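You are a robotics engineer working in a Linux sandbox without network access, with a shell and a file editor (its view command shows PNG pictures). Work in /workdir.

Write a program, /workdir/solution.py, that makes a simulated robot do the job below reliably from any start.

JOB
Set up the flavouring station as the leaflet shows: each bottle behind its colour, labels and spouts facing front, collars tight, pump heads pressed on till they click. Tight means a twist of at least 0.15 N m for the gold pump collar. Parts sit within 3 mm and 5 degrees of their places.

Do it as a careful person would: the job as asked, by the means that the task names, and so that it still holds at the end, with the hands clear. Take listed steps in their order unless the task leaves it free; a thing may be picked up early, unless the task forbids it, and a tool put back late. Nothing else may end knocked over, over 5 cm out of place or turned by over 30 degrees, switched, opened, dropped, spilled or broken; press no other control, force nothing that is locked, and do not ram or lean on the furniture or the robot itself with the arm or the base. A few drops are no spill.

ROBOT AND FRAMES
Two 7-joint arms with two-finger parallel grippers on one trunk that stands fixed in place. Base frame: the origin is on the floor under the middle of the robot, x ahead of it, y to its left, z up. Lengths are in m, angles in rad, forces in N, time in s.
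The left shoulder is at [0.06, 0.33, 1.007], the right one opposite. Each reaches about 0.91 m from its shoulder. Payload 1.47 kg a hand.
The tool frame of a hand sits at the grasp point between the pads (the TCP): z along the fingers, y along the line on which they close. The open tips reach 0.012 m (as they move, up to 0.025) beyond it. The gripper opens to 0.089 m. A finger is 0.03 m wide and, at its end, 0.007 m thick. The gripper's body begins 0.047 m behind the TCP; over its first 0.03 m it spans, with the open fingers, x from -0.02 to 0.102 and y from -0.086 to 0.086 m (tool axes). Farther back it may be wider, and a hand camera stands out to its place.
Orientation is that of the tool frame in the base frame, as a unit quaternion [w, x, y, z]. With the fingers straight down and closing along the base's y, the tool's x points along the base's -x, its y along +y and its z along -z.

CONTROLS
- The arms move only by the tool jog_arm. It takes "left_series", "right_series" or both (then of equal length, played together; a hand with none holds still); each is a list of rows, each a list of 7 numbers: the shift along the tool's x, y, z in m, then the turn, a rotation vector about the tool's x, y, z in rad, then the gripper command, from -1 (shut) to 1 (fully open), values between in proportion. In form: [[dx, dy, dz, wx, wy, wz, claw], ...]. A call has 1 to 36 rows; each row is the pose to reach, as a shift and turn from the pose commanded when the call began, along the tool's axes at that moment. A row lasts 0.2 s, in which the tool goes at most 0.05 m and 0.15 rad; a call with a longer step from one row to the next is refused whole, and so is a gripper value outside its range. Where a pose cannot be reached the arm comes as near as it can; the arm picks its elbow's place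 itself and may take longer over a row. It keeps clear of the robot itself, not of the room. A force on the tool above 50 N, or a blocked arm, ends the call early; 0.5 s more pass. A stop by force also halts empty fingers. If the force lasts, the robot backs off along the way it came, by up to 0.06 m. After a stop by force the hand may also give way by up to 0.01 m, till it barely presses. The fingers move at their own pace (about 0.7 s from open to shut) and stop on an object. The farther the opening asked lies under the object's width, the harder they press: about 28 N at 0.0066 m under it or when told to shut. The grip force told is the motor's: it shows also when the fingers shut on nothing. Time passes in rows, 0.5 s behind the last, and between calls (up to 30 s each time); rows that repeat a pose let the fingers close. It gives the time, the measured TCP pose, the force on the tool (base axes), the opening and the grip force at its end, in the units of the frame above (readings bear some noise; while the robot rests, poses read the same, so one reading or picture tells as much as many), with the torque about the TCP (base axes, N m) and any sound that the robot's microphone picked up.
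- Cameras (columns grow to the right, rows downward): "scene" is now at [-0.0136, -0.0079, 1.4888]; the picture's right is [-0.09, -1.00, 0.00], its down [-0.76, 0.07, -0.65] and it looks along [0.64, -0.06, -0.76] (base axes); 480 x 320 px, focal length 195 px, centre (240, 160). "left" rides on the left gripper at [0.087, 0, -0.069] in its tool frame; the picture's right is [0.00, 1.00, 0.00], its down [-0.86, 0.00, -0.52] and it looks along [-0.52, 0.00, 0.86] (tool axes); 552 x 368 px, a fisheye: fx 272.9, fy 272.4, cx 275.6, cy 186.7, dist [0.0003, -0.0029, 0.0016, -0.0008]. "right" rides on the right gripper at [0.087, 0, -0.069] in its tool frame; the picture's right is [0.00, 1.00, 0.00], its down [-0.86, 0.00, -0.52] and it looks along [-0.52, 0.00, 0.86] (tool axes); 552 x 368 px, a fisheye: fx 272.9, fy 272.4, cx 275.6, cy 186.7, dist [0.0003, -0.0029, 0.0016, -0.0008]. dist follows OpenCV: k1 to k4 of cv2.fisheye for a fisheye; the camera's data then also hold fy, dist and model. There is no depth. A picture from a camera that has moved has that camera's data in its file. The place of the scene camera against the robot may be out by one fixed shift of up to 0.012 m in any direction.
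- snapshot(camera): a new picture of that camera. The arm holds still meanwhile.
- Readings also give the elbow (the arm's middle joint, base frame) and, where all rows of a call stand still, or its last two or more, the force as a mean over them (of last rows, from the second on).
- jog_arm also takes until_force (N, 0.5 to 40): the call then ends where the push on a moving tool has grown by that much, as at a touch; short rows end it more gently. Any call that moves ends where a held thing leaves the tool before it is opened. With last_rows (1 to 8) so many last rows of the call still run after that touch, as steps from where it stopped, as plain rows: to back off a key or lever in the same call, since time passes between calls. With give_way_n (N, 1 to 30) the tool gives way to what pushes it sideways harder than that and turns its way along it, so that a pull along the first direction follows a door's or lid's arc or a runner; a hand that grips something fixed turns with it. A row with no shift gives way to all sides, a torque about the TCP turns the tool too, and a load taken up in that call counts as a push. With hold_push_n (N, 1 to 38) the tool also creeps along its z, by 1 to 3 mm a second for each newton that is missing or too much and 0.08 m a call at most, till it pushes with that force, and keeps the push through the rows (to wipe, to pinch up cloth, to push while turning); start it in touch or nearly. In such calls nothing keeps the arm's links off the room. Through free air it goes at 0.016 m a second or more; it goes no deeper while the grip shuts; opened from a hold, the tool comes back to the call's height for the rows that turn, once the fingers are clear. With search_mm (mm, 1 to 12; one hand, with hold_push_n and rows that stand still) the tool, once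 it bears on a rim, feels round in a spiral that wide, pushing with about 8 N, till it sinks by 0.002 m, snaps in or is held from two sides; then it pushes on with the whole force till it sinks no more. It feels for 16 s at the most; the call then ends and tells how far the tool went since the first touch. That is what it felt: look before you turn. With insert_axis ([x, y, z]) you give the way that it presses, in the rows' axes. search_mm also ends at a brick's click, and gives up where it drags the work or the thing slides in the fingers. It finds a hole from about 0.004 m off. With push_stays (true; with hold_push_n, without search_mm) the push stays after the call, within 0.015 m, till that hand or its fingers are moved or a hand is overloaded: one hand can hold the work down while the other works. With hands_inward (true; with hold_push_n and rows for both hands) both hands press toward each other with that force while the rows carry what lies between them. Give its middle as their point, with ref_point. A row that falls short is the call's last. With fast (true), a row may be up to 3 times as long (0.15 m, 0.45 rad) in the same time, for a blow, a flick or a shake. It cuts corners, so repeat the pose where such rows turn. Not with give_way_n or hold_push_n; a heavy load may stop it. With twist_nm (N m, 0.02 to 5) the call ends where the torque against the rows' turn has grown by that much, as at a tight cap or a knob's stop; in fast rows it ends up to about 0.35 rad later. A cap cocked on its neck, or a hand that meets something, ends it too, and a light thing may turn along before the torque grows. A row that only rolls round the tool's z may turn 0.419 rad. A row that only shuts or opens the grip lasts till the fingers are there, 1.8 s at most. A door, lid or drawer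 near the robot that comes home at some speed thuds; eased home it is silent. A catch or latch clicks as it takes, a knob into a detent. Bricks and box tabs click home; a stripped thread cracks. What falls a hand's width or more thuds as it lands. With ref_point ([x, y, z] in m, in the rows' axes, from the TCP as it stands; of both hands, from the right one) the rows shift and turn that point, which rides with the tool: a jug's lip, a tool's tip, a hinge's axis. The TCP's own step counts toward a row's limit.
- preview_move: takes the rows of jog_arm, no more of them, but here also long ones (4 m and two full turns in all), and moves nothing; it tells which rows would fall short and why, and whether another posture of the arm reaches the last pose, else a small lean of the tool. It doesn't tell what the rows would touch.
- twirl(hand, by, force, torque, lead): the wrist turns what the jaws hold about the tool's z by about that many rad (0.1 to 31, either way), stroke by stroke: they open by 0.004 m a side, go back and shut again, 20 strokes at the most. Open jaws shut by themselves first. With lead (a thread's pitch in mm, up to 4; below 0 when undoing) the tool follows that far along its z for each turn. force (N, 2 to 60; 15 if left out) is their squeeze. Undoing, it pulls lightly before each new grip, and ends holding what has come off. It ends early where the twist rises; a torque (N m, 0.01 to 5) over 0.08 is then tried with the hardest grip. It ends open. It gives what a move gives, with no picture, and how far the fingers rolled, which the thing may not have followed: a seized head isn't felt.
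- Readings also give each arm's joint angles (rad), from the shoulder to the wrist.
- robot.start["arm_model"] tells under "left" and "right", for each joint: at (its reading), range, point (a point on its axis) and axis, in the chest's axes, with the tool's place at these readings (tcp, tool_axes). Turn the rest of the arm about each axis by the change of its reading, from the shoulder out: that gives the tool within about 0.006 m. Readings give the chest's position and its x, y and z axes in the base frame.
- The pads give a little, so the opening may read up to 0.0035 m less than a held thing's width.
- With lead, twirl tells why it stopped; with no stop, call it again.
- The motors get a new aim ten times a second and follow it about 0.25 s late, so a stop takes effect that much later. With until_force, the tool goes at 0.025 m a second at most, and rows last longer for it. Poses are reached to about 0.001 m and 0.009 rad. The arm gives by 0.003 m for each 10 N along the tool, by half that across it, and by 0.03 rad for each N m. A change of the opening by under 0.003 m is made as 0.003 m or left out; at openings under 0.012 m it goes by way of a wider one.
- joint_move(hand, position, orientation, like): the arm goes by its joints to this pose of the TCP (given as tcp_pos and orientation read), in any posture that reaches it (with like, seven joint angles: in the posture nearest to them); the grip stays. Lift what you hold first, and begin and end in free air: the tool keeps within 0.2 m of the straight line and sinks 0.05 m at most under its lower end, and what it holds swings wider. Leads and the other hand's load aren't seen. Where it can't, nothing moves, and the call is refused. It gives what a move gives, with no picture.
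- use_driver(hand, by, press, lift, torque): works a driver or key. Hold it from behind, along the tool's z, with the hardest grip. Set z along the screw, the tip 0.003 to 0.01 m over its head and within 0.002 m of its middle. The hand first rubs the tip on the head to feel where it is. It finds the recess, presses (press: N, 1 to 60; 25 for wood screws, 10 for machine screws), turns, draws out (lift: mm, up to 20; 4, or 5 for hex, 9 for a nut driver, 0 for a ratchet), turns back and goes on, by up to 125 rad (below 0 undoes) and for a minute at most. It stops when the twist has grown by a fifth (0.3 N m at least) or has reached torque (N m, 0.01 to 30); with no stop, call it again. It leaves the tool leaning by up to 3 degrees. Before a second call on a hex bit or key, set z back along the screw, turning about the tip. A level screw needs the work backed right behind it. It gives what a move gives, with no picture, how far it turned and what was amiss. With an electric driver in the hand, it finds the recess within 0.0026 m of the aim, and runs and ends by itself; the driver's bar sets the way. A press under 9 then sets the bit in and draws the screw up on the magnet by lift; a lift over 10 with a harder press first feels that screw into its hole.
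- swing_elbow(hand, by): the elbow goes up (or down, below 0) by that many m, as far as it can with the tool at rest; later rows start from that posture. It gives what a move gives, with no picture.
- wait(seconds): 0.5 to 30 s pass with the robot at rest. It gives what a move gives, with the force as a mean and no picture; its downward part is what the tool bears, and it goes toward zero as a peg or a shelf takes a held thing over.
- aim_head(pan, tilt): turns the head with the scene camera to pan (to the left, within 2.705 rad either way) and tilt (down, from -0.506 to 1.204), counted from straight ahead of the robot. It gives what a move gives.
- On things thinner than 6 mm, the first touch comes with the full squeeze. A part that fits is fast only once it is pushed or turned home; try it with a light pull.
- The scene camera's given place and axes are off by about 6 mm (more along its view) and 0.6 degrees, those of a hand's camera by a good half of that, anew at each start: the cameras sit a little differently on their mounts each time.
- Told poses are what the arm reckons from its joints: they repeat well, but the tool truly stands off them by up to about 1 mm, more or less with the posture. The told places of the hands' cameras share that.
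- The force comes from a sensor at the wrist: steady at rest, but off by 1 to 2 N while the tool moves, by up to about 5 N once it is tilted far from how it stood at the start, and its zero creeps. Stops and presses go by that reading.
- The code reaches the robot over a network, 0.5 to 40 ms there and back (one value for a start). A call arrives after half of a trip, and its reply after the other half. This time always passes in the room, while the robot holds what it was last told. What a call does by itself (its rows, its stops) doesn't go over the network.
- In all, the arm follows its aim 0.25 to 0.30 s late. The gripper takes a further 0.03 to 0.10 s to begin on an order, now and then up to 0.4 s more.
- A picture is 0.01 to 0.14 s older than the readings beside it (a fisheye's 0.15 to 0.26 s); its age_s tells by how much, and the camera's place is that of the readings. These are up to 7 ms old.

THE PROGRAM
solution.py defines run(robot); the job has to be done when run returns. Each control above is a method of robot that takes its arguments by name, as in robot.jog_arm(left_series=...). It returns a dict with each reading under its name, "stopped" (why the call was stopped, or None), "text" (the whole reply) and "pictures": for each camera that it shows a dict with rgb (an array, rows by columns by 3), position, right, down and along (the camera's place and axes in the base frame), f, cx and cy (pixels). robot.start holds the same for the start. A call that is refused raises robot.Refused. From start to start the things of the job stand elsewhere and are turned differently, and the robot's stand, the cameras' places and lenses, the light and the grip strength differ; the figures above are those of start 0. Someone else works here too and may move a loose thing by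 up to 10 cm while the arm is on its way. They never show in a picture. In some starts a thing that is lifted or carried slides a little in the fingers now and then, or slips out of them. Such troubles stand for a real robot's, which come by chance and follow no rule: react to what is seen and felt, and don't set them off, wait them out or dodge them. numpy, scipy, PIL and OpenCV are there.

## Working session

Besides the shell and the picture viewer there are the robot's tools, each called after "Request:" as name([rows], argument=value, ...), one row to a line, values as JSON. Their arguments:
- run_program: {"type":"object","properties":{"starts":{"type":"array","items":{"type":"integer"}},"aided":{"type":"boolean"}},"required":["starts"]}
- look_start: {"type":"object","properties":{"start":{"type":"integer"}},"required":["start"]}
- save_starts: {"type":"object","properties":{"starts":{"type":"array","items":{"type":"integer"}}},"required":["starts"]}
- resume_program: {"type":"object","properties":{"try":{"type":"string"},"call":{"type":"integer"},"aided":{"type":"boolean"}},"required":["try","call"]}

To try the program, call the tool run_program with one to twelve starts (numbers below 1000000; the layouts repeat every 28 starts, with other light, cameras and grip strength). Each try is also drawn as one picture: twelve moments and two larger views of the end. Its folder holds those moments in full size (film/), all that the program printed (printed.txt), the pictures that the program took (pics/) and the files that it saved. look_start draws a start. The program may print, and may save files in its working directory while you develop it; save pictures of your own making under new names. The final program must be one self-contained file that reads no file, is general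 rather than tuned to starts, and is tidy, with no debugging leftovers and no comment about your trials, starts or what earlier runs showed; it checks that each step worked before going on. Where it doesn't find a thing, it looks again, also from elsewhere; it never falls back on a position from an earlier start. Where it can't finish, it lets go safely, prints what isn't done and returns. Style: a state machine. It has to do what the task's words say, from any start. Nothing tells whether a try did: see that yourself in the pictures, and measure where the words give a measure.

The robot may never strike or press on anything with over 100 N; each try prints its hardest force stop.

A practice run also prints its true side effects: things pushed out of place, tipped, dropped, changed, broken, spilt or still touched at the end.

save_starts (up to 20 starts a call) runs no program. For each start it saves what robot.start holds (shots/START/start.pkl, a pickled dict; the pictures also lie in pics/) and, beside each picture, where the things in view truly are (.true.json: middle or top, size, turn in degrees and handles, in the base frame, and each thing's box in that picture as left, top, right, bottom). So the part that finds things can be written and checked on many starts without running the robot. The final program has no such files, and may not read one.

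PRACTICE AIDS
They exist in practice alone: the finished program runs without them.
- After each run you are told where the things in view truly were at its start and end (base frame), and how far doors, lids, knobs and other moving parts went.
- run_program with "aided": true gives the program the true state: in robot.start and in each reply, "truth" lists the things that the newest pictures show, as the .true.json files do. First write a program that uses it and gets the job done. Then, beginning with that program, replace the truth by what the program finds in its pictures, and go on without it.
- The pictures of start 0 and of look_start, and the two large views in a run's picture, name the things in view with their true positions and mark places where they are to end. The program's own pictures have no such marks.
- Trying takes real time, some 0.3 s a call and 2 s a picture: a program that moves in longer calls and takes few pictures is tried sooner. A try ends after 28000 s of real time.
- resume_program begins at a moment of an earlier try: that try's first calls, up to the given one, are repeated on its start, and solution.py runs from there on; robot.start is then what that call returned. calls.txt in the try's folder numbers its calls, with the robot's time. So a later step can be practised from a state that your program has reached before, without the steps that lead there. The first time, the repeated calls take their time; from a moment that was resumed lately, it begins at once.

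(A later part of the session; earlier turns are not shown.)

View /workdir/runs/022_start119/film.png

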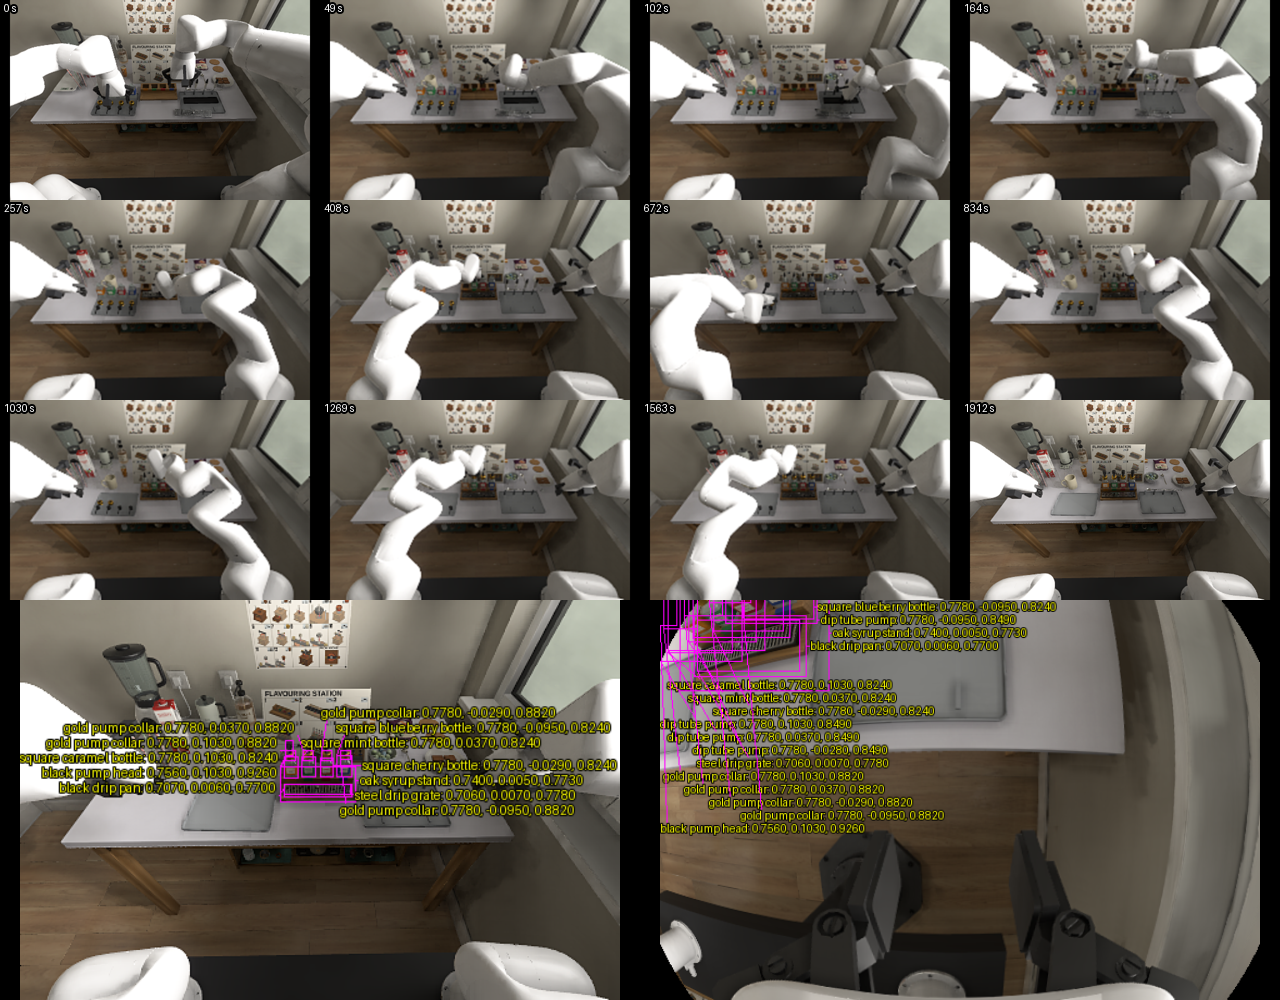

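```bash
cd /workdir
cat src/p1_geometry.py src/p2_shapes.py
```

```text
"""Sets up the flavouring station: pan, grate, bottles, pumps, collars and heads, in the leaflet's order."""
from copy import copy
from dataclasses import dataclass
from functools import lru_cache
from itertools import islice, product
from operator import itemgetter

import cv2
import numpy as np
from scipy.spatial import ConvexHull
from scipy.spatial.transform import Rotation

MM = 0.001
DEG = np.pi / 180
UP = np.array([0.0, 0.0, 1.0])
by_first = itemgetter(0)


# ---------------------------------------------------------------- poses (4 x 4 matrices)

def pose(position=(0, 0, 0), axes=None):
    result = np.eye(4)
    result[:3, 3] = position
    if axes is not None:
        result[:3, :3] = axes
    return result


def turn(x=0.0, y=0.0, z=0.0):
    return cv2.Rodrigues(np.array([x, y, z], float))[0]


def screw(six):
    """The pose made of a shift and a rotation vector."""
    return pose(six[:3], turn(*six[3:]))


def unscrew(frame):
    return np.r_[frame[:3, 3], Rotation.from_matrix(frame[:3, :3]).as_rotvec()]


def inverse(frame):
    return pose(-frame[:3, :3].T @ frame[:3, 3], frame[:3, :3].T)


def carry(frame, points):
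    return np.asarray(points) @ frame[:3, :3].T + frame[:3, 3]


def shifted(frame, by):
    return pose(frame[:3, 3] + by, frame[:3, :3])


def pivot(point, axes):
    """A turn about a point."""
    return pose(point, axes) @ pose(np.negative(point))


def distance(a, b):
    return np.linalg.norm(a[:3, 3] - b[:3, 3])


def angle_between(a, b):
    return np.linalg.norm(unscrew(inverse(a) @ b)[3:])


def heading(frame):
    return np.arctan2(frame[1, 0] - frame[0, 1], frame[0, 0] + frame[1, 1])


def lean(frame):
    return np.arccos(np.clip(frame[2, 2], -1, 1))


def unit(vectors):
    return vectors / (np.linalg.norm(vectors, axis=-1, keepdims=True) + 1e-12)


def swing(start, goal):
    """The shortest turn that takes one direction to another."""
    return turn(*unit(np.cross(start, goal)) * np.arccos(np.clip(np.dot(start, goal), -1, 1)))


def lattice(xs, ys, zs):
    return np.stack(np.meshgrid(xs, ys, zs), axis=-1).reshape(-1, 3)


# ---------------------------------------------------------------- shapes (given in mm)

class Solid:
    """A convex piece of a thing. Its look names the colour that tells it from its surroundings."""

    def __init__(self, corners, look=None):
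        corners = np.array(corners, float) * MM
        hull = ConvexHull(corners)
        self.look, self.corners = look, corners
        self.planes = np.unique(hull.equations.round(7), axis=0)
        self.centre = (corners.min(0) + corners.max(0)) / 2
        self.radius = np.linalg.norm(corners - self.centre, axis=1).max()
        rows = []
        for face, others in enumerate(hull.neighbors):
            for corner, other in enumerate(others):
                normals = hull.equations[[face, other], :3]
                if face < other and normals[0] @ normals[1] < 0.9999:
                    a, b = corners[np.delete(hull.simplices[face], corner)]
                    count = max(1, round(np.linalg.norm(b - a) / (2.5 * MM)))
                    rows += [(a + (b - a) * (k + 0.5) / count, unit(b - a), *normals) for k in range(count)]
        self.marks = np.array(rows).transpose(1, 0, 2)
        self.points = self.marks[0]

    def entry(self, eye, rays):
        """How far each ray runs before it enters the solid."""
        depth = np.full(len(rays), np.inf)
        offset = self.centre - eye
        near = offset @ offset - (rays @ offset) ** 2 < self.radius ** 2
        slope = rays[near] @ self.planes[:, :3].T
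        reach = -(self.planes[:, :3] @ eye + self.planes[:, 3]) / np.where(slope == 0, 1e-12, slope)
        enter = np.where(slope < 0, reach, -np.inf).max(1)
        leave = np.where(slope >= 0, reach, np.inf).min(1)
        depth[near] = np.where((enter < leave) & (enter > 0), enter, np.inf)
        return depth

    def gaps(self, points):
        """A lower bound of the distance of each point."""
        return (self.planes[:, :3] @ points.T + self.planes[:, 3:]).max(0)


def box(xs, ys, zs, look=None):
    return Solid([(x, y, z) for x in xs for y in ys for z in zs], look)


def lathe(rings, look=None, sides=32):
    """A round solid from (diameter, height) pairs."""
    angles = np.arange(sides) * 2 * np.pi / sides
    return Solid([(d / 2 * np.cos(a), d / 2 * np.sin(a), z) for d, z in rings for a in angles], look)


def rod(diameter, low, high, look=None):
    return lathe([(diameter, low), (diameter, high)], look)


def pipe(diameter, start, end, look=None):
    ring = carry(pose(axes=swing(UP, unit(np.subtract(end, start)))), [turn(z=a * DEG)[0] for a in range(0, 360, 30)])
    return Solid(np.vstack([ring * diameter / 2 + point for point in (start, end)]), look)


def slab(length, width, radius, zs, look=None):
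    """A block with rounded upright edges."""
    angles = np.linspace(0, np.pi / 2, 4)
    return Solid([(sx * (length / 2 - radius + radius * np.cos(a)), sy * (width / 2 - radius + radius * np.sin(a)), z)
                  for a in angles for sx in (-1, 1) for sy in (-1, 1) for z in zs], look)


def bounds(solids, frame):
    """The least and the greatest coordinates of a thing."""
    corners = carry(frame, np.vstack([solid.corners for solid in solids]))
    return corners.min(0), corners.max(0)


def foot(solids, frame):
    return bounds(solids, frame)[0][2]


def cloud(scene):
    """Points on the edges of a scene, which is a list of shapes with their poses."""
    return np.vstack([carry(frame, solid.points[::2]) for solids, frame in scene for solid in solids])


def gaps(scene, points):
    """How far each point is from a scene, at the least; below zero inside a solid."""
    return np.min([solid.gaps(carry(inverse(frame), points)) for solids, frame in scene for solid in solids], axis=0)


# Every thing has its origin under its middle, z up and, once it is in its place, x pointing away from the robot.
POCKETS = {"blue": -99, "red": -33, "green": 33, "orange": 99}

STAND = [box((-72, 72), (-138, 138), (0, 19), "wood"), box((2.3, 71.7), (-138, 138), (19, 46), "wood")]
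STAND += [box((2.1, 10.9), (y - 17, y + 17), (31, 46.2), colour) for colour, y in POCKETS.items()]


def bottle_shape(colour, glass=None):
    return [slab(48.2, 48.2, 7.7, (45, 88.8), colour), box((-24.3, 0), (-15.2, 15.2), (53.3, 79.9), "white"),
            slab(46, 46, 7.7, (0, 45), glass), slab(46, 46, 7.7, (88.8, 94), glass), lathe([(46, 94), (27, 105)], glass),
            rod(26, 105, 124, glass)]


PAN_SHAPE = [box((-25.9, 25.9), (-124.9, 124.9), (0, 16), "black")]
HOLLOW_PAN = [box((-25.9, 25.9), (-124.9, 124.9), (0, 3), "black")]
HOLLOW_PAN += [box((23 * side, 25.9 * side), (-124.9, 124.9), (0, 16), "black") for side in (-1, 1)]
HOLLOW_PAN += [box((-25.9, 25.9), (122 * side, 124.9 * side), (0, 16), "black") for side in (-1, 1)]
GRATE_SHAPE = [box((-22.2, 22.2), (-121.5, 121.5), (4, 10.5), "shiny"), rod(13, 10.5, 25, "shiny")]
GRATE_SHAPE += [box((-19.3, 19.3), (8 * k + 1.8, 8 * k + 6.2), (9, 10.55), "black") for k in range(-15, 15)]
COLLAR_SHAPE = [lathe([(35.5, 0), (35.5, 19), (31, 21)], "gold"), rod(16.2, 20, 21.1)]
HOLLOW_COLLAR = [lathe([(35.5, 19), (31, 21)], "gold"), rod(16.2, 18.9, 21.1)]
HOLLOW_COLLAR += [Solid([turn(z=(first + more) * DEG) @ (radius, 0, z) for more in (0, 15, 30) for radius in (15, 17.8)
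                         for z in (0, 19)], "gold") for first in range(0, 360, 30)]
PUMP_SHAPE = [rod(26.7, 113.2, 115.8, "white"), rod(15.7, 115.8, 130, "black"), rod(12.8, 130, 140.6, "black"),
              rod(6.6, 140.6, 150, "black"), rod(17, 72, 113), box((-2.5, 2.5), (-2.5, 2.5), (0, 72))]
WHOLE_PUMP = PUMP_SHAPE[:4] + [rod(19, 106, 113.2, "white"), lathe([(7, 75), (16.2, 81), (16.2, 106)], "white"),
                               lathe([(5, 0), (5, 75)], "white", 12)]
HEAD_SHAPE = [rod(23.4, 0, 20, "black"), rod(25.5, 20, 22, "black"), rod(7, -0.1, 1, "pit"),
              pipe(6.6, (0, 0, 17.4), (-46.5, 0, 15.5), "black"), pipe(6, (-45, 0, 15.5), (-52.5, 0, 6.5), "black")]


def diameters(height, width):
    return [[turn(z=angle * DEG) @ (side * width / 2, 0, height) for side in (-1, 1)] for angle in range(0, 180, 15)]


# The pairs of points on which the pads can close, however a part lies.
PAN_CLASPS = [((side * 23, 0, 14), (side * 26, 0, 14)) for side in (-1, 1)]
GRATE_CLASPS = diameters(19, 14)
BOTTLE_CLASPS = [clasp for height in (78, 56, 34) for clasp in diameters(height, 48)[::6]]
PUMP_CLASPS = diameters(124, 16) + diameters(92, 17)
COLLAR_CLASPS = diameters(11, 35.5) + [((0, 0, 0), (0, 0, 21))]
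HEAD_CLASPS = [((0, -12, 11), (0, 12, 11)), ((0, 0, 0), (0, 0, 22)), ((12, 0, 9), (-55, 0, 9))]


@dataclass(eq=False)
class Kind:
    """What is known of a kind of part. Lengths are in mm, angles in degrees."""
    name: str
    solids: list
    clasps: list
    patch: tuple              # the look, radius and height of the piece that shows it from afar, however it lies
    width: float              # between the pads
    opening: float            # of the fingers as they come and go
    pinch: tuple              # where the pads' lowest corner goes
    yaws: tuple               # of the hand against the part; none for a round part
    seat: tuple               # x and z of its place on the stand
    mouth: float              # how far above its place it can first catch on something
    home: float               # how far above its place it may seem to stop, as it can slide in the fingers
    approach: tuple           # how far before its place the hand stops to look
    standoff: tuple           # how far back and up from the grasp, and at what tilt, the hand looks at it
    zone: tuple               # where, from the stand, it is looked for first
    sure: float = 0.5         # the share of its edges that a close look must find
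    found: float = 0.74       # and a look at it when it has strayed
    leans: tuple = (0,)       # by which the hand may lean toward the robot as it takes the part
    lift: tuple = (0, 0, 25)  # the way out of its tray or rack
    rests: float = 4          # height of its foot over the table as it waits
    afar: list = None         # its shape for the first search
    detail: list = None       # and for telling which way up it lies
    corner: tuple = None      # of a flat part that goes into a recess

    @property
    def is_bottle(self):
        return self.patch[0] in POCKETS


PAN = Kind("drip pan", PAN_SHAPE, PAN_CLASPS, ("black", 26, 8), 3, 18, (-24.5, 0, 8), (-90, 90), (-32.3, 12), 7, 1.8, (75,),
           (60, 130, 20), (-110, -300), sure=0.78, leans=(0, 8, 16), lift=(-15, 0, 25), corner=(25.9, 124.9))
GRATE = Kind("grate", GRATE_SHAPE, GRATE_CLASPS, ("ribbed", 22, 8), 14, 34, (0, 0, 13), tuple(range(-45, 46, 5)), (-32.3, 16),
             12, 3, (62,), (50, 75, 20), (-200, -270), rests=11, afar=[box((-22, 22), (-121, 121), (4, 10.5), "ribbed")],
             corner=(22, 121))
BOTTLES = {colour: Kind(f"{colour} bottle", bottle_shape(colour), BOTTLE_CLASPS, (colour, 26, 67), 48, 57, (0, 0, 76), (0,),
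                        (38, 12), 34, 28, (60,), (120, 65, 35), (-60, 300), found=0.48,
                        detail=bottle_shape(colour, "shiny")) for colour in POCKETS}
PUMP = Kind("pump", PUMP_SHAPE, PUMP_CLASPS, ("black", 10, 128), 16, 40, (0, 0, 118.5), (), (38, 24), 112, 24, (60,),
            (45, 50, 25), (-30, -300), found=0.56, lift=(0, 0, 60), detail=WHOLE_PUMP)
COLLAR = Kind("collar", COLLAR_SHAPE, COLLAR_CLASPS, ("gold", 17, 10), 35, 48, (0, 0, 8.5), (), (38, 131), 43, 19, (100, 40),
              (45, 50, 20), (-140, 300), detail=HOLLOW_COLLAR)
HEAD = Kind("head", HEAD_SHAPE, HEAD_CLASPS, ("black", 13, 11), 24, 38, (0, 0, 4), tuple(range(-15, 16, 5)), (38, 171), 3, 19,
            (100, 40), (60, 50, 20), (-170, 300))

THREAD_ANGLE = 1080 * DEG
THREAD_LENGTH = 9 * MM
HEAD_TRAVEL = 8 * MM
HEAD_HEIGHT = 22 * MM


def finger_tip(opening):
    """How far the finger tips stand out beyond the TCP."""
    return np.sqrt(0.055 ** 2 - (opening / 2 - 0.0089) ** 2) - 0.03004


@lru_cache(None)
def finger_shape(opening):
    """The fingers and their links in the tool frame."""
    inner, tip = opening / 2 / MM, finger_tip(opening) / MM
    solids = []
    for side in (-1, 1):
        def piece(half, outline, look=None):
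            return Solid([(x, side * (inner + y), tip + z) for x in (-half, half) for y, z in outline], look)
        solids += [piece(13.8, [(-0.2, -3.2), (1.8, -3.2), (1.8, -38.8), (-0.2, -38.8)], "black"),
                   piece(14.5, [(1.8, -2.1), (7.9, -2.1), (9.4, -40.8), (1.8, -40.8)], "black"),
                   piece(19, [(3, -41), (16, -40), (19, -48), (33, -57), (35, -66), (3, -66)])]
    return solids


HAND_BODY = [box((-20, 102), (-45, 45), (-80, -47)), box((-38, 38), (-55, 55), (-170, -75)),
             box((-48, 48), (-48, 48), (-290, -170)), pipe(110, (-76, -60, -247), (-76, 60, -247))]


def hand_shape(opening):
    return finger_shape(opening) + HAND_BODY
```

```bash
cd /workdir && cat src/p3_vision.py
```

```text
# ---------------------------------------------------------------- seeing

def ribs(grey):
    """High where fine stripes cover an area, low at single edges."""
    ripple = cv2.GaussianBlur(np.abs(grey - cv2.GaussianBlur(grey, (0, 0), 2)), (0, 0), 1.5)
    return cv2.medianBlur((150 * np.tanh(ripple / 10)).astype(np.uint8), 25).astype(np.float32)


LOOKS = {
    "black": lambda r, g, b: -(r + g + b) / 3,
    "pit": lambda r, g, b: -(r + g + b) / 1.5,
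    "white": lambda r, g, b: (r + g + b) / 3,
    "wood": lambda r, g, b: r - b,
    "gold": lambda r, g, b: np.minimum(r, 1.4 * g) - b,
    "orange": lambda r, g, b: 3 * np.minimum(r - g, g - b),
    "green": lambda r, g, b: g - np.maximum(r, b) + (g - r) / 2,
    "red": lambda r, g, b: r - g - np.abs(g - b),
    "blue": lambda r, g, b: b - np.maximum(r, g) + (b - r) / 2,
    "ribbed": lambda r, g, b: ribs(g),
    "shiny": lambda r, g, b: 0 * r,
    None: lambda r, g, b: 0 * r,
}
LOOK = {look: index for index, look in enumerate(LOOKS)}


def camera_pose(picture):
    axes = np.array([picture[key] for key in ("right", "down", "along")]).T
    return pose(picture["position"], Rotation.from_matrix(axes).as_matrix())


class View:
    """One picture of a hand camera, with a map for each look that is high where that look is."""

    def __init__(self, picture, told_mount, mount, opening):
        self.tool = camera_pose(picture) @ inverse(told_mount)
        self.camera = self.tool @ mount
        self.opening = opening
        self.focal = np.array([picture["f"], picture["fy"]])
        self.centre = np.array([picture["cx"], picture["cy"]]) - 0.5
        self.bend = np.r_[picture["dist"][::-1], 1]
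        self.rgb = picture["rgb"]
        self.size = np.array(self.rgb.shape[1::-1])
        rgb = cv2.GaussianBlur(self.rgb.astype(np.float32), (0, 0), 0.6)
        few = rgb[::4, ::4].reshape(-1, 3)
        grey = few[(few.min(1) > 0.7 * few.max(1)) & (few.min(1) > 50) & (few.max(1) < 250)]
        if len(grey) > 100:
            rgb /= np.median(grey / grey.mean(1, keepdims=True), axis=0)
        self.maps = np.array([look(*cv2.split(rgb)) for look in LOOKS.values()])
        self.free = self.free_area(finger_shape(opening), inverse(mount))

    def free_area(self, solids, frame):
        """The pixels inside the lens's circle that the hand does not cover."""
        covered = np.ones(self.rgb.shape[:2], np.uint8)
        cv2.circle(covered, tuple(map(int, self.centre)), int(0.98 * self.focal[0]), 0, -1)
        covered[:2] = covered[int(0.89 * self.size[1]):] = covered[:, :2] = covered[:, -2:] = 1
        for solid in solids:
            cv2.fillConvexPoly(covered, cv2.convexHull(self.pixels(carry(frame, solid.points)).round().astype(np.int32)), 1)
        return cv2.dilate(covered, np.ones((5, 5))) == 0

    def with_fingers(self):
        other = copy(self)
        other.free = self.free_area([], None)
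        return other

    def relative(self, scene):
        """A list of solids and their poses in the camera's frame."""
        return [(solids, inverse(self.camera) @ frame) for solids, frame in scene]

    def pixels(self, points):
        """Where points of the camera's frame lie in the picture."""
        across = np.hypot(points[..., 0], points[..., 1]) + 1e-9
        angle = np.arctan2(across, points[..., 2])
        return self.centre + self.focal * points[..., :2] * (angle * np.polyval(self.bend, angle ** 2) / across)[..., None]

    def rays(self, pixels):
        flat = (pixels - self.centre) / self.focal
        bent = np.linalg.norm(flat, axis=-1, keepdims=True) + 1e-9
        angle = bent / np.polyval(self.bend, bent ** 2)
        return np.concatenate([flat / bent * np.sin(angle), np.cos(angle)], axis=-1)

    def shows(self, pixels):
        nearest = np.clip(pixels + 0.5, 0, self.size - 1).astype(int)
        return self.free[nearest[..., 1], nearest[..., 0]]

    def sample(self, looks, pixels):
        pixels = np.clip(pixels, 0, self.size - 1.001)
        corner = pixels.astype(int)
        (u, v), (a, b) = np.moveaxis(corner, -1, 0), np.moveaxis(pixels - corner, -1, 0)
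        return ((1 - b) * ((1 - a) * self.maps[looks, v, u] + a * self.maps[looks, v, u + 1])
                + b * ((1 - a) * self.maps[looks, v + 1, u] + a * self.maps[looks, v + 1, u + 1]))

    def light(self, pixels):
        return self.sample(LOOK["white"], pixels) + 20


def cast(scene, rays):
    """Depth and look of what each ray meets first. The scene lists (solids, pose in the camera's frame)."""
    depths, looks = np.full(len(rays), np.inf), np.full(len(rays), LOOK[None])
    for solids, frame in scene:
        eye, local = inverse(frame)[:3, 3], rays @ frame[:3, :3]
        for solid in solids:
            depth = solid.entry(eye, local)
            looks[depth < depths] = LOOK[solid.look]
            depths = np.minimum(depth, depths)
    return depths, looks


def thinned(keep, most):
    chosen = np.flatnonzero(keep)
    return chosen[np.linspace(0, len(chosen) - 1, min(len(chosen), most)).astype(int)]


class Outline:
    """Marks along those edges of a thing at which the picture should change from one look to another."""

    def __init__(self, view, solids, frame, others=(), most=400):
        eye = inverse(frame)[:3, 3]
        points, tangents, normals_a, normals_b = np.concatenate([solid.marks for solid in solids], axis=1)
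        front_a, front_b = (((eye - points) * normals).sum(1) > 0 for normals in (normals_a, normals_b))
        keep = (front_a != front_b) | (front_a & ((normals_a * normals_b).sum(1) < 0.8))
        keep = thinned(keep & view.shows(view.pixels(carry(frame, points))), 3 * most)
        points, tangents = points[keep], tangents[keep]
        pixels, normals, length = self.lines(view, frame, points, tangents)
        probes = view.rays(np.vstack([pixels + k * normals for k in (0, -0.4, 0.4, -2, 2)]))
        depths, looks = (values.reshape(5, -1) for values in cast([(solids, frame), *others], probes))
        ranges = np.linalg.norm(carry(frame, points), axis=1)
        keep = (depths[0] > ranges - 0.7 * MM) & (length > 0.3 * view.focal[0] * MM / ranges)
        keep = thinned(keep & (looks[1] != looks[2]) & (looks[1:3] == looks[3:]).all(0), most)
        self.points, self.tangents, self.pixels, self.normals = points[keep], tangents[keep], pixels[keep], normals[keep]
        self.inner, self.outer = looks[1:3, keep]
        self.leeway = np.clip(0.7 * MM * view.focal[0] / ranges[keep], 1, 2)
        self.either_way = np.minimum(self.inner, self.outer) == LOOK["shiny"]
        self.inner[self.either_way] = LOOK["white"]
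        crowding = np.exp(6 * ((self.normals @ self.normals.T) ** 2 - 1)).sum(1) ** -0.6
        self.weights = crowding / (crowding.sum() + 1e-9) * min(1, len(keep) / 15)

    @staticmethod
    def lines(view, frame, points, tangents):
        pixels = view.pixels(carry(frame, points))
        along = view.pixels(carry(frame, points + MM * tangents)) - pixels
        return pixels, unit(along) @ [[0, 1], [-1, 0]], np.linalg.norm(along, axis=1)

    def signal(self, view, pixels):
        """What should fall across each mark, from its inner side to its outer."""
        return view.sample(self.inner, pixels) - view.sample(self.outer, pixels)

    def measure(self, view, reach):
        """Looks for each mark's edge within reach pixels; gives its offset along the normal and its clearness."""
        steps = np.arange(-reach - 1, reach + 1.01, 0.5)
        lines = self.pixels + steps[:, None, None] * self.normals
        aside = self.normals @ [[0, 1], [-1, 0]]
        profile = sum(self.signal(view, lines + k * aside) for k in (-1, 0, 1)) / 3
        fall = profile[:-2] - profile[2:]
        fall = np.where(self.either_way, np.abs(fall), fall)
        peak = (fall[1:-1] >= fall[:-2]) & (fall[1:-1] > fall[2:])
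        best = (np.where(peak, fall[1:-1], 0) * np.exp(-0.5 * (steps[2:-2, None] / reach) ** 2)).argmax(0)
        marks = np.arange(len(best))
        before, at, after = (fall[best + k, marks] for k in range(3))
        offsets = steps[best + 2] + 0.25 * (after - before) / np.maximum(2 * at - before - after, 1e-6)
        clearness = np.clip(at / view.light(self.pixels) / 0.06 - 0.2, 0, 1) * peak[best, marks]
        return np.where(clearness > 0, offsets, 0), clearness

    def agreement(self, view, frame, shifts, width):
        """How well the picture bears the outline out (at most 1) for each shift of the frame."""
        _, normals, _ = self.lines(view, frame, self.points, self.tangents)
        pixels = view.pixels(carry(frame, self.points) + shifts[:, None])
        fall = self.signal(view, pixels - width * normals) - self.signal(view, pixels + width * normals)
        fall = np.where(self.either_way, np.abs(fall), fall)
        shown = view.shows(pixels) * self.weights
        return (np.tanh(fall / view.light(pixels) / 0.2) * shown).sum(1) / np.maximum(shown.sum(1), 0.8)


def refine(sights, spread, reaches=(5, 3, 2, 2)):
    """Fits parameters so that modelled edges fall on the pictures' edges.

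    Each sight is (view, solids, place, others): place(x) is the thing's pose in the camera's frame and others
    the scene round it. Spread is how far each parameter is expected to lie from zero.
    Gives the parameters and, for each sight, the share of marks that found their edge."""
    spread = np.array(spread, float)
    x = np.zeros(len(spread))
    for reach in reaches:
        outlines = [Outline(view, solids, place(x * spread), others) for view, solids, place, others in sights]
        found = [outline.measure(sight[0], reach) for outline, sight in zip(outlines, sights)]
        clear = np.concatenate([clearness for _, clearness in found])
        trust = np.concatenate([np.full(len(c), min(1, 40 / max(len(c), 1)) / 0.3 ** 2) for _, c in found])

        def misses(x):
            return np.concatenate([((view.pixels(carry(place(x * spread), o.points)) - o.pixels) * o.normals).sum(1) - f[0]
                                   for (view, _, place, _), o, f in zip(sights, outlines, found)])
        start, miss = x, misses(x)
        slopes = np.array([(misses(x + 0.01 * step) - miss) / 0.01 for step in np.eye(len(x))]).T
        for scale in (reach, reach / 2, reach / 3, reach / 4, reach / 4):
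            weights = trust * clear / (1 + ((miss + slopes @ (x - start)) / scale) ** 2) ** 2
            normal = slopes.T @ (weights[:, None] * slopes) + np.eye(len(x))
            x = np.linalg.solve(normal, slopes.T @ (weights * (slopes @ start - miss)))
    close = np.abs(misses(x)) < np.concatenate([o.leeway for o in outlines])
    hits = np.split(clear * close, np.cumsum([len(o.points) for o in outlines])[:-1])
    return x * spread, [h @ o.weights for h, o in zip(hits, outlines)]


def sweep(view, solids, frame, radius, step, turns=(0,), others=()):
    """Tries a thing at level shifts and turns round a pose; gives the agreement and the pose of the best."""
    to_camera = inverse(view.camera)
    outline = Outline(view, solids, to_camera @ frame, view.relative(others), most=90)
    if len(outline.points) < 10:
        return 0.0, frame
    grid = np.arange(-radius, radius + step / 2, step)
    shifts = lattice(grid, grid, [0])
    width = max(1.2, 0.7 * step * view.focal[0] / np.linalg.norm(frame[:3, 3] - view.camera[:3, 3]))
    frames = [pose(frame[:3, 3], turn(z=angle) @ frame[:3, :3]) for angle in turns]
    scores = np.array([outline.agreement(view, to_camera @ f, shifts @ to_camera[:3, :3].T, width) for f in frames])
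    which, where = np.unravel_index(scores.argmax(), scores.shape)
    return scores[which, where], shifted(frames[which], shifts[where])


def fit(views, solids, frame, spread, others=(), reaches=(4, 3, 2, 2), middle=(0, 0, 0)):
    """Settles a thing on the pictures' edges; gives the share of its edges found, and its pose.
    Spread is how far it may shift along and turn about its own axes (mm, degrees), at its middle."""
    def moved(x):
        return frame @ pose(x[:3]) @ pivot(middle, turn(*x[3:]))
    sights = [(view, solids, lambda x, view=view: inverse(view.camera) @ moved(x), view.relative(others)) for view in views]
    x, shares = refine(sights, np.multiply(spread, [MM] * 3 + [DEG] * 3), reaches)
    return np.mean(shares), moved(x)


def in_sight(view, solids, frame, others):
    """Whether a picture would show enough of a thing to judge by."""
    return len(Outline(view, solids, inverse(view.camera) @ frame, view.relative(others)).points) >= 14


def search(view, solids, centre, radius, yaws, most):
    """The likeliest poses of an upright thing whose foot is level with the centre and within the radius of it."""
    points = np.vstack([solid.points for solid in solids if solid.look])
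    arm = np.linalg.norm(points[:, :2], axis=1).max()
    step, cell = (6 * MM, 48 * MM) if arm > 0.1 else (3 * MM, 30 * MM)
    turns = np.arange(-15 * DEG, 15.1 * DEG, min(1.3 * step / arm, 10 * DEG)) if yaws else [0]
    grid = np.arange(-radius, radius + cell, 2 * cell)
    spots = [centre + (x, y, 0) for x in grid for y in grid if np.hypot(x, y) < radius + cell]
    found = sorted((sweep(view, solids, pose(spot, turn(z=yaw * DEG)), cell, step, turns)
                    for spot in spots for yaw in yaws or [0]), key=lambda item: -item[0])
    poses = []
    for score, frame in found:
        if score > 0.4 and all(distance(frame, other) > 15 * MM for other in poses):
            poses.append(frame)
    return poses[:most]


def patchiness(view, kind, points):
    """How clearly (at most 1) a picture shows a round patch of a kind's look and size at each point."""
    look, radius, _ = kind.patch
    local = carry(inverse(view.camera), points)
    pixels, sizes = view.pixels(local)[:, None], radius * MM * view.focal[0] / np.linalg.norm(local, axis=1)
    rings = sizes[:, None, None] * [turn(z=angle * DEG)[0, :2] for angle in range(0, 360, 30)]
    inner, outer = (view.sample(LOOK[look], pixels + share * rings) for share in (0.7, 1.5))
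    return np.tanh((inner - outer) / view.light(pixels + 1.5 * rings) / 0.3).mean(1) * view.shows(pixels[:, 0])


def find_patches(views, kind, points, known, most):
    """The points at which all pictures show a patch of a kind that none of the known things accounts for."""
    scores = np.ones(len(points))
    for view in views:
        scores = np.minimum(scores, patchiness(view, kind, points))
        points, scores = points[scores > 0.3], scores[scores > 0.3]
    for view in views:
        local = carry(inverse(view.camera), points)
        depths = cast(view.relative(known), unit(local))[0]
        alike = cast(view.relative([thing for thing in known if thing[0] is kind.solids]), unit(local))[0]
        scores[(depths < np.linalg.norm(local, axis=1)) | np.isfinite(alike)] = 0
    scores[gaps(known, points) < 6 * MM] = 0
    found = []
    while len(found) < most and scores.max(initial=0) > 0:
        found.append(points[scores.argmax()])
        scores[np.linalg.norm(points - found[-1], axis=1) < 2.5 * kind.patch[1] * MM] = 0
    return found


def tint(views, kind, frame, others):
    """How well (at most 1) the pictures show a bottle's colour where it belongs on the bottle, and only there."""
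    look, across, due, shown = LOOK[kind.patch[0]], np.arange(-21, 22, 7), [], []
    for view in views:
        local = inverse(view.camera) @ frame
        rays = unit(carry(local, MM * lattice(across, across, np.arange(25, 110, 6))))
        (depths, looks), pixels = cast([(kind.solids, local)], rays), view.pixels(rays)
        open_to_view = view.shows(pixels) & (depths < cast(view.relative(others), rays)[0])
        due += list(looks[open_to_view] == look)
        shown += list((view.sample(look, pixels) / view.light(pixels))[open_to_view])
    if sum(due) < 20:
        return 0.0
    coloured = np.greater(shown, max(0.17, 0.35 * np.median(np.compress(due, shown))))
    return (coloured & due).sum() / (coloured | due).sum()


def contrast(view, frame):
    """How much lighter than its top a pump's body is in a picture."""
    top, body = (view.light(view.pixels(carry(inverse(view.camera) @ frame, MM * lattice([0], [0], np.arange(*span)))))
                 for span in ((120, 138), (82, 110)))
    return np.percentile(body, 20) / np.median(top)


def likeness(views, kind, frame, others):
    """How well (at most 1) a part's surfaces look as they should."""
    if kind.is_bottle:
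        return min(tint(views, kind, frame, others) / 0.85, 1)
    if kind is PUMP and lean(frame) > 25 * DEG:
        return np.clip(max(contrast(view, frame) for view in views) - 1.1, 0, 1)
    return 1


def attitudes(kind):
    """Turns that cover the ways in which a part can lie."""
    if kind.corner:
        return [turn(z=yaw * DEG) @ turn(x=roll * DEG) @ turn(y=pitch * DEG)
                for yaw in range(-90, 90, 3) for roll in (-5, 0, 5) for pitch in (-20, 0, 20)]
    return [turn(z=yaw) @ turn(y=slant * DEG) @ turn(z=spin * DEG) for slant in range(0, 109 if kind is PUMP else 181, 18)
            for yaw in np.linspace(0, 2 * np.pi, 1 + int(20 * np.sin(slant * DEG)), endpoint=False)
            for spin in (range(0, 360, 18) if kind.yaws else [0])]


def oddness(frame):
    """A handicap for a part that neither stands nor lies flat."""
    return 0.08 * abs(np.sin(2 * lean(frame)))


def plausible(kind, frame, others, table):
    """Whether a part could rest in a pose: on something, and inside nothing but a hole that is meant for it."""
    points = cloud([(kind.solids, frame)])
    spaces, heights = gaps(others, points), points[:, 2] - table
    if kind.is_bottle and lean(frame) > 135 * DEG and heights.min() > 3 * MM:
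        return False
    in_hole = heights < 21 * MM if kind.corner else (kind.is_bottle or kind is PUMP) and lean(frame) < 25 * DEG
    sunk = np.mean((spaces < -4 * MM) & np.logical_not(in_hole))
    return heights.min() > -5 * MM and min(heights.min(), spaces.min()) < 14 * MM and sunk < 0.1


def find_pose(views, kind, point, others, table):
    """How sure it is that a part lies with its patch near a point, in whatever way, and its pose."""
    middle, leeway = kind.patch[2] * MM * UP, max(0.45 * kind.patch[1], 6) * MM
    across, step = np.linspace(-leeway, leeway, 5), max(leeway, 8 * MM)
    sight = np.mean([view.camera[:3, 3] for view in views], axis=0) - point
    aside, guesses = lattice(across, across, [0]), []
    for axes in attitudes(kind):
        frame, scores = pose(point - axes @ middle, axes), 0
        rises = np.arange(max(table + 2 * MM - foot(kind.solids, frame), -4 * step), 4.1 * step, step)[:6]
        if len(rises):
            shifts = np.vstack([aside + sight * rise / sight[2] for rise in rises])
            for view in views:
                to_camera = inverse(view.camera)
                outline = Outline(view, kind.afar or kind.detail or kind.solids, to_camera @ frame, most=50)
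                scores += outline.agreement(view, to_camera @ frame, shifts @ to_camera[:3, :3].T, 3)
            guesses.append((scores.max() / len(views) - oddness(frame), shifted(frame, shifts[scores.argmax()])))
    spread = (4, 4, 4, 12, 12, 12 if kind.yaws else 0.01)
    found = [fit(views, kind.detail or kind.solids, frame, spread, others, (7, 5, 3, 2, 2), middle)
             for _, frame in sorted(guesses, key=by_first)[-50:]]
    return max(((share * likeness(views, kind, frame, others), frame) for share, frame in found
                if plausible(kind, frame, others, table)),
               key=lambda item: item[0] - oddness(item[1]), default=(0, pose(point)))


def fit_fingers(views, mount):
    """The shift of a camera on its mount at which the pictures show the open fingers."""
    fingers, across = finger_shape(views[0].opening), np.arange(-9, 9.1, 1.5)
    shifts = MM * lattice(across, across, 2 * across)
    scores = sum(Outline(view, fingers, inverse(mount)).agreement(view, inverse(mount), shifts, 2.5) for view in views)
    return pose(-shifts[scores.argmax()])
```

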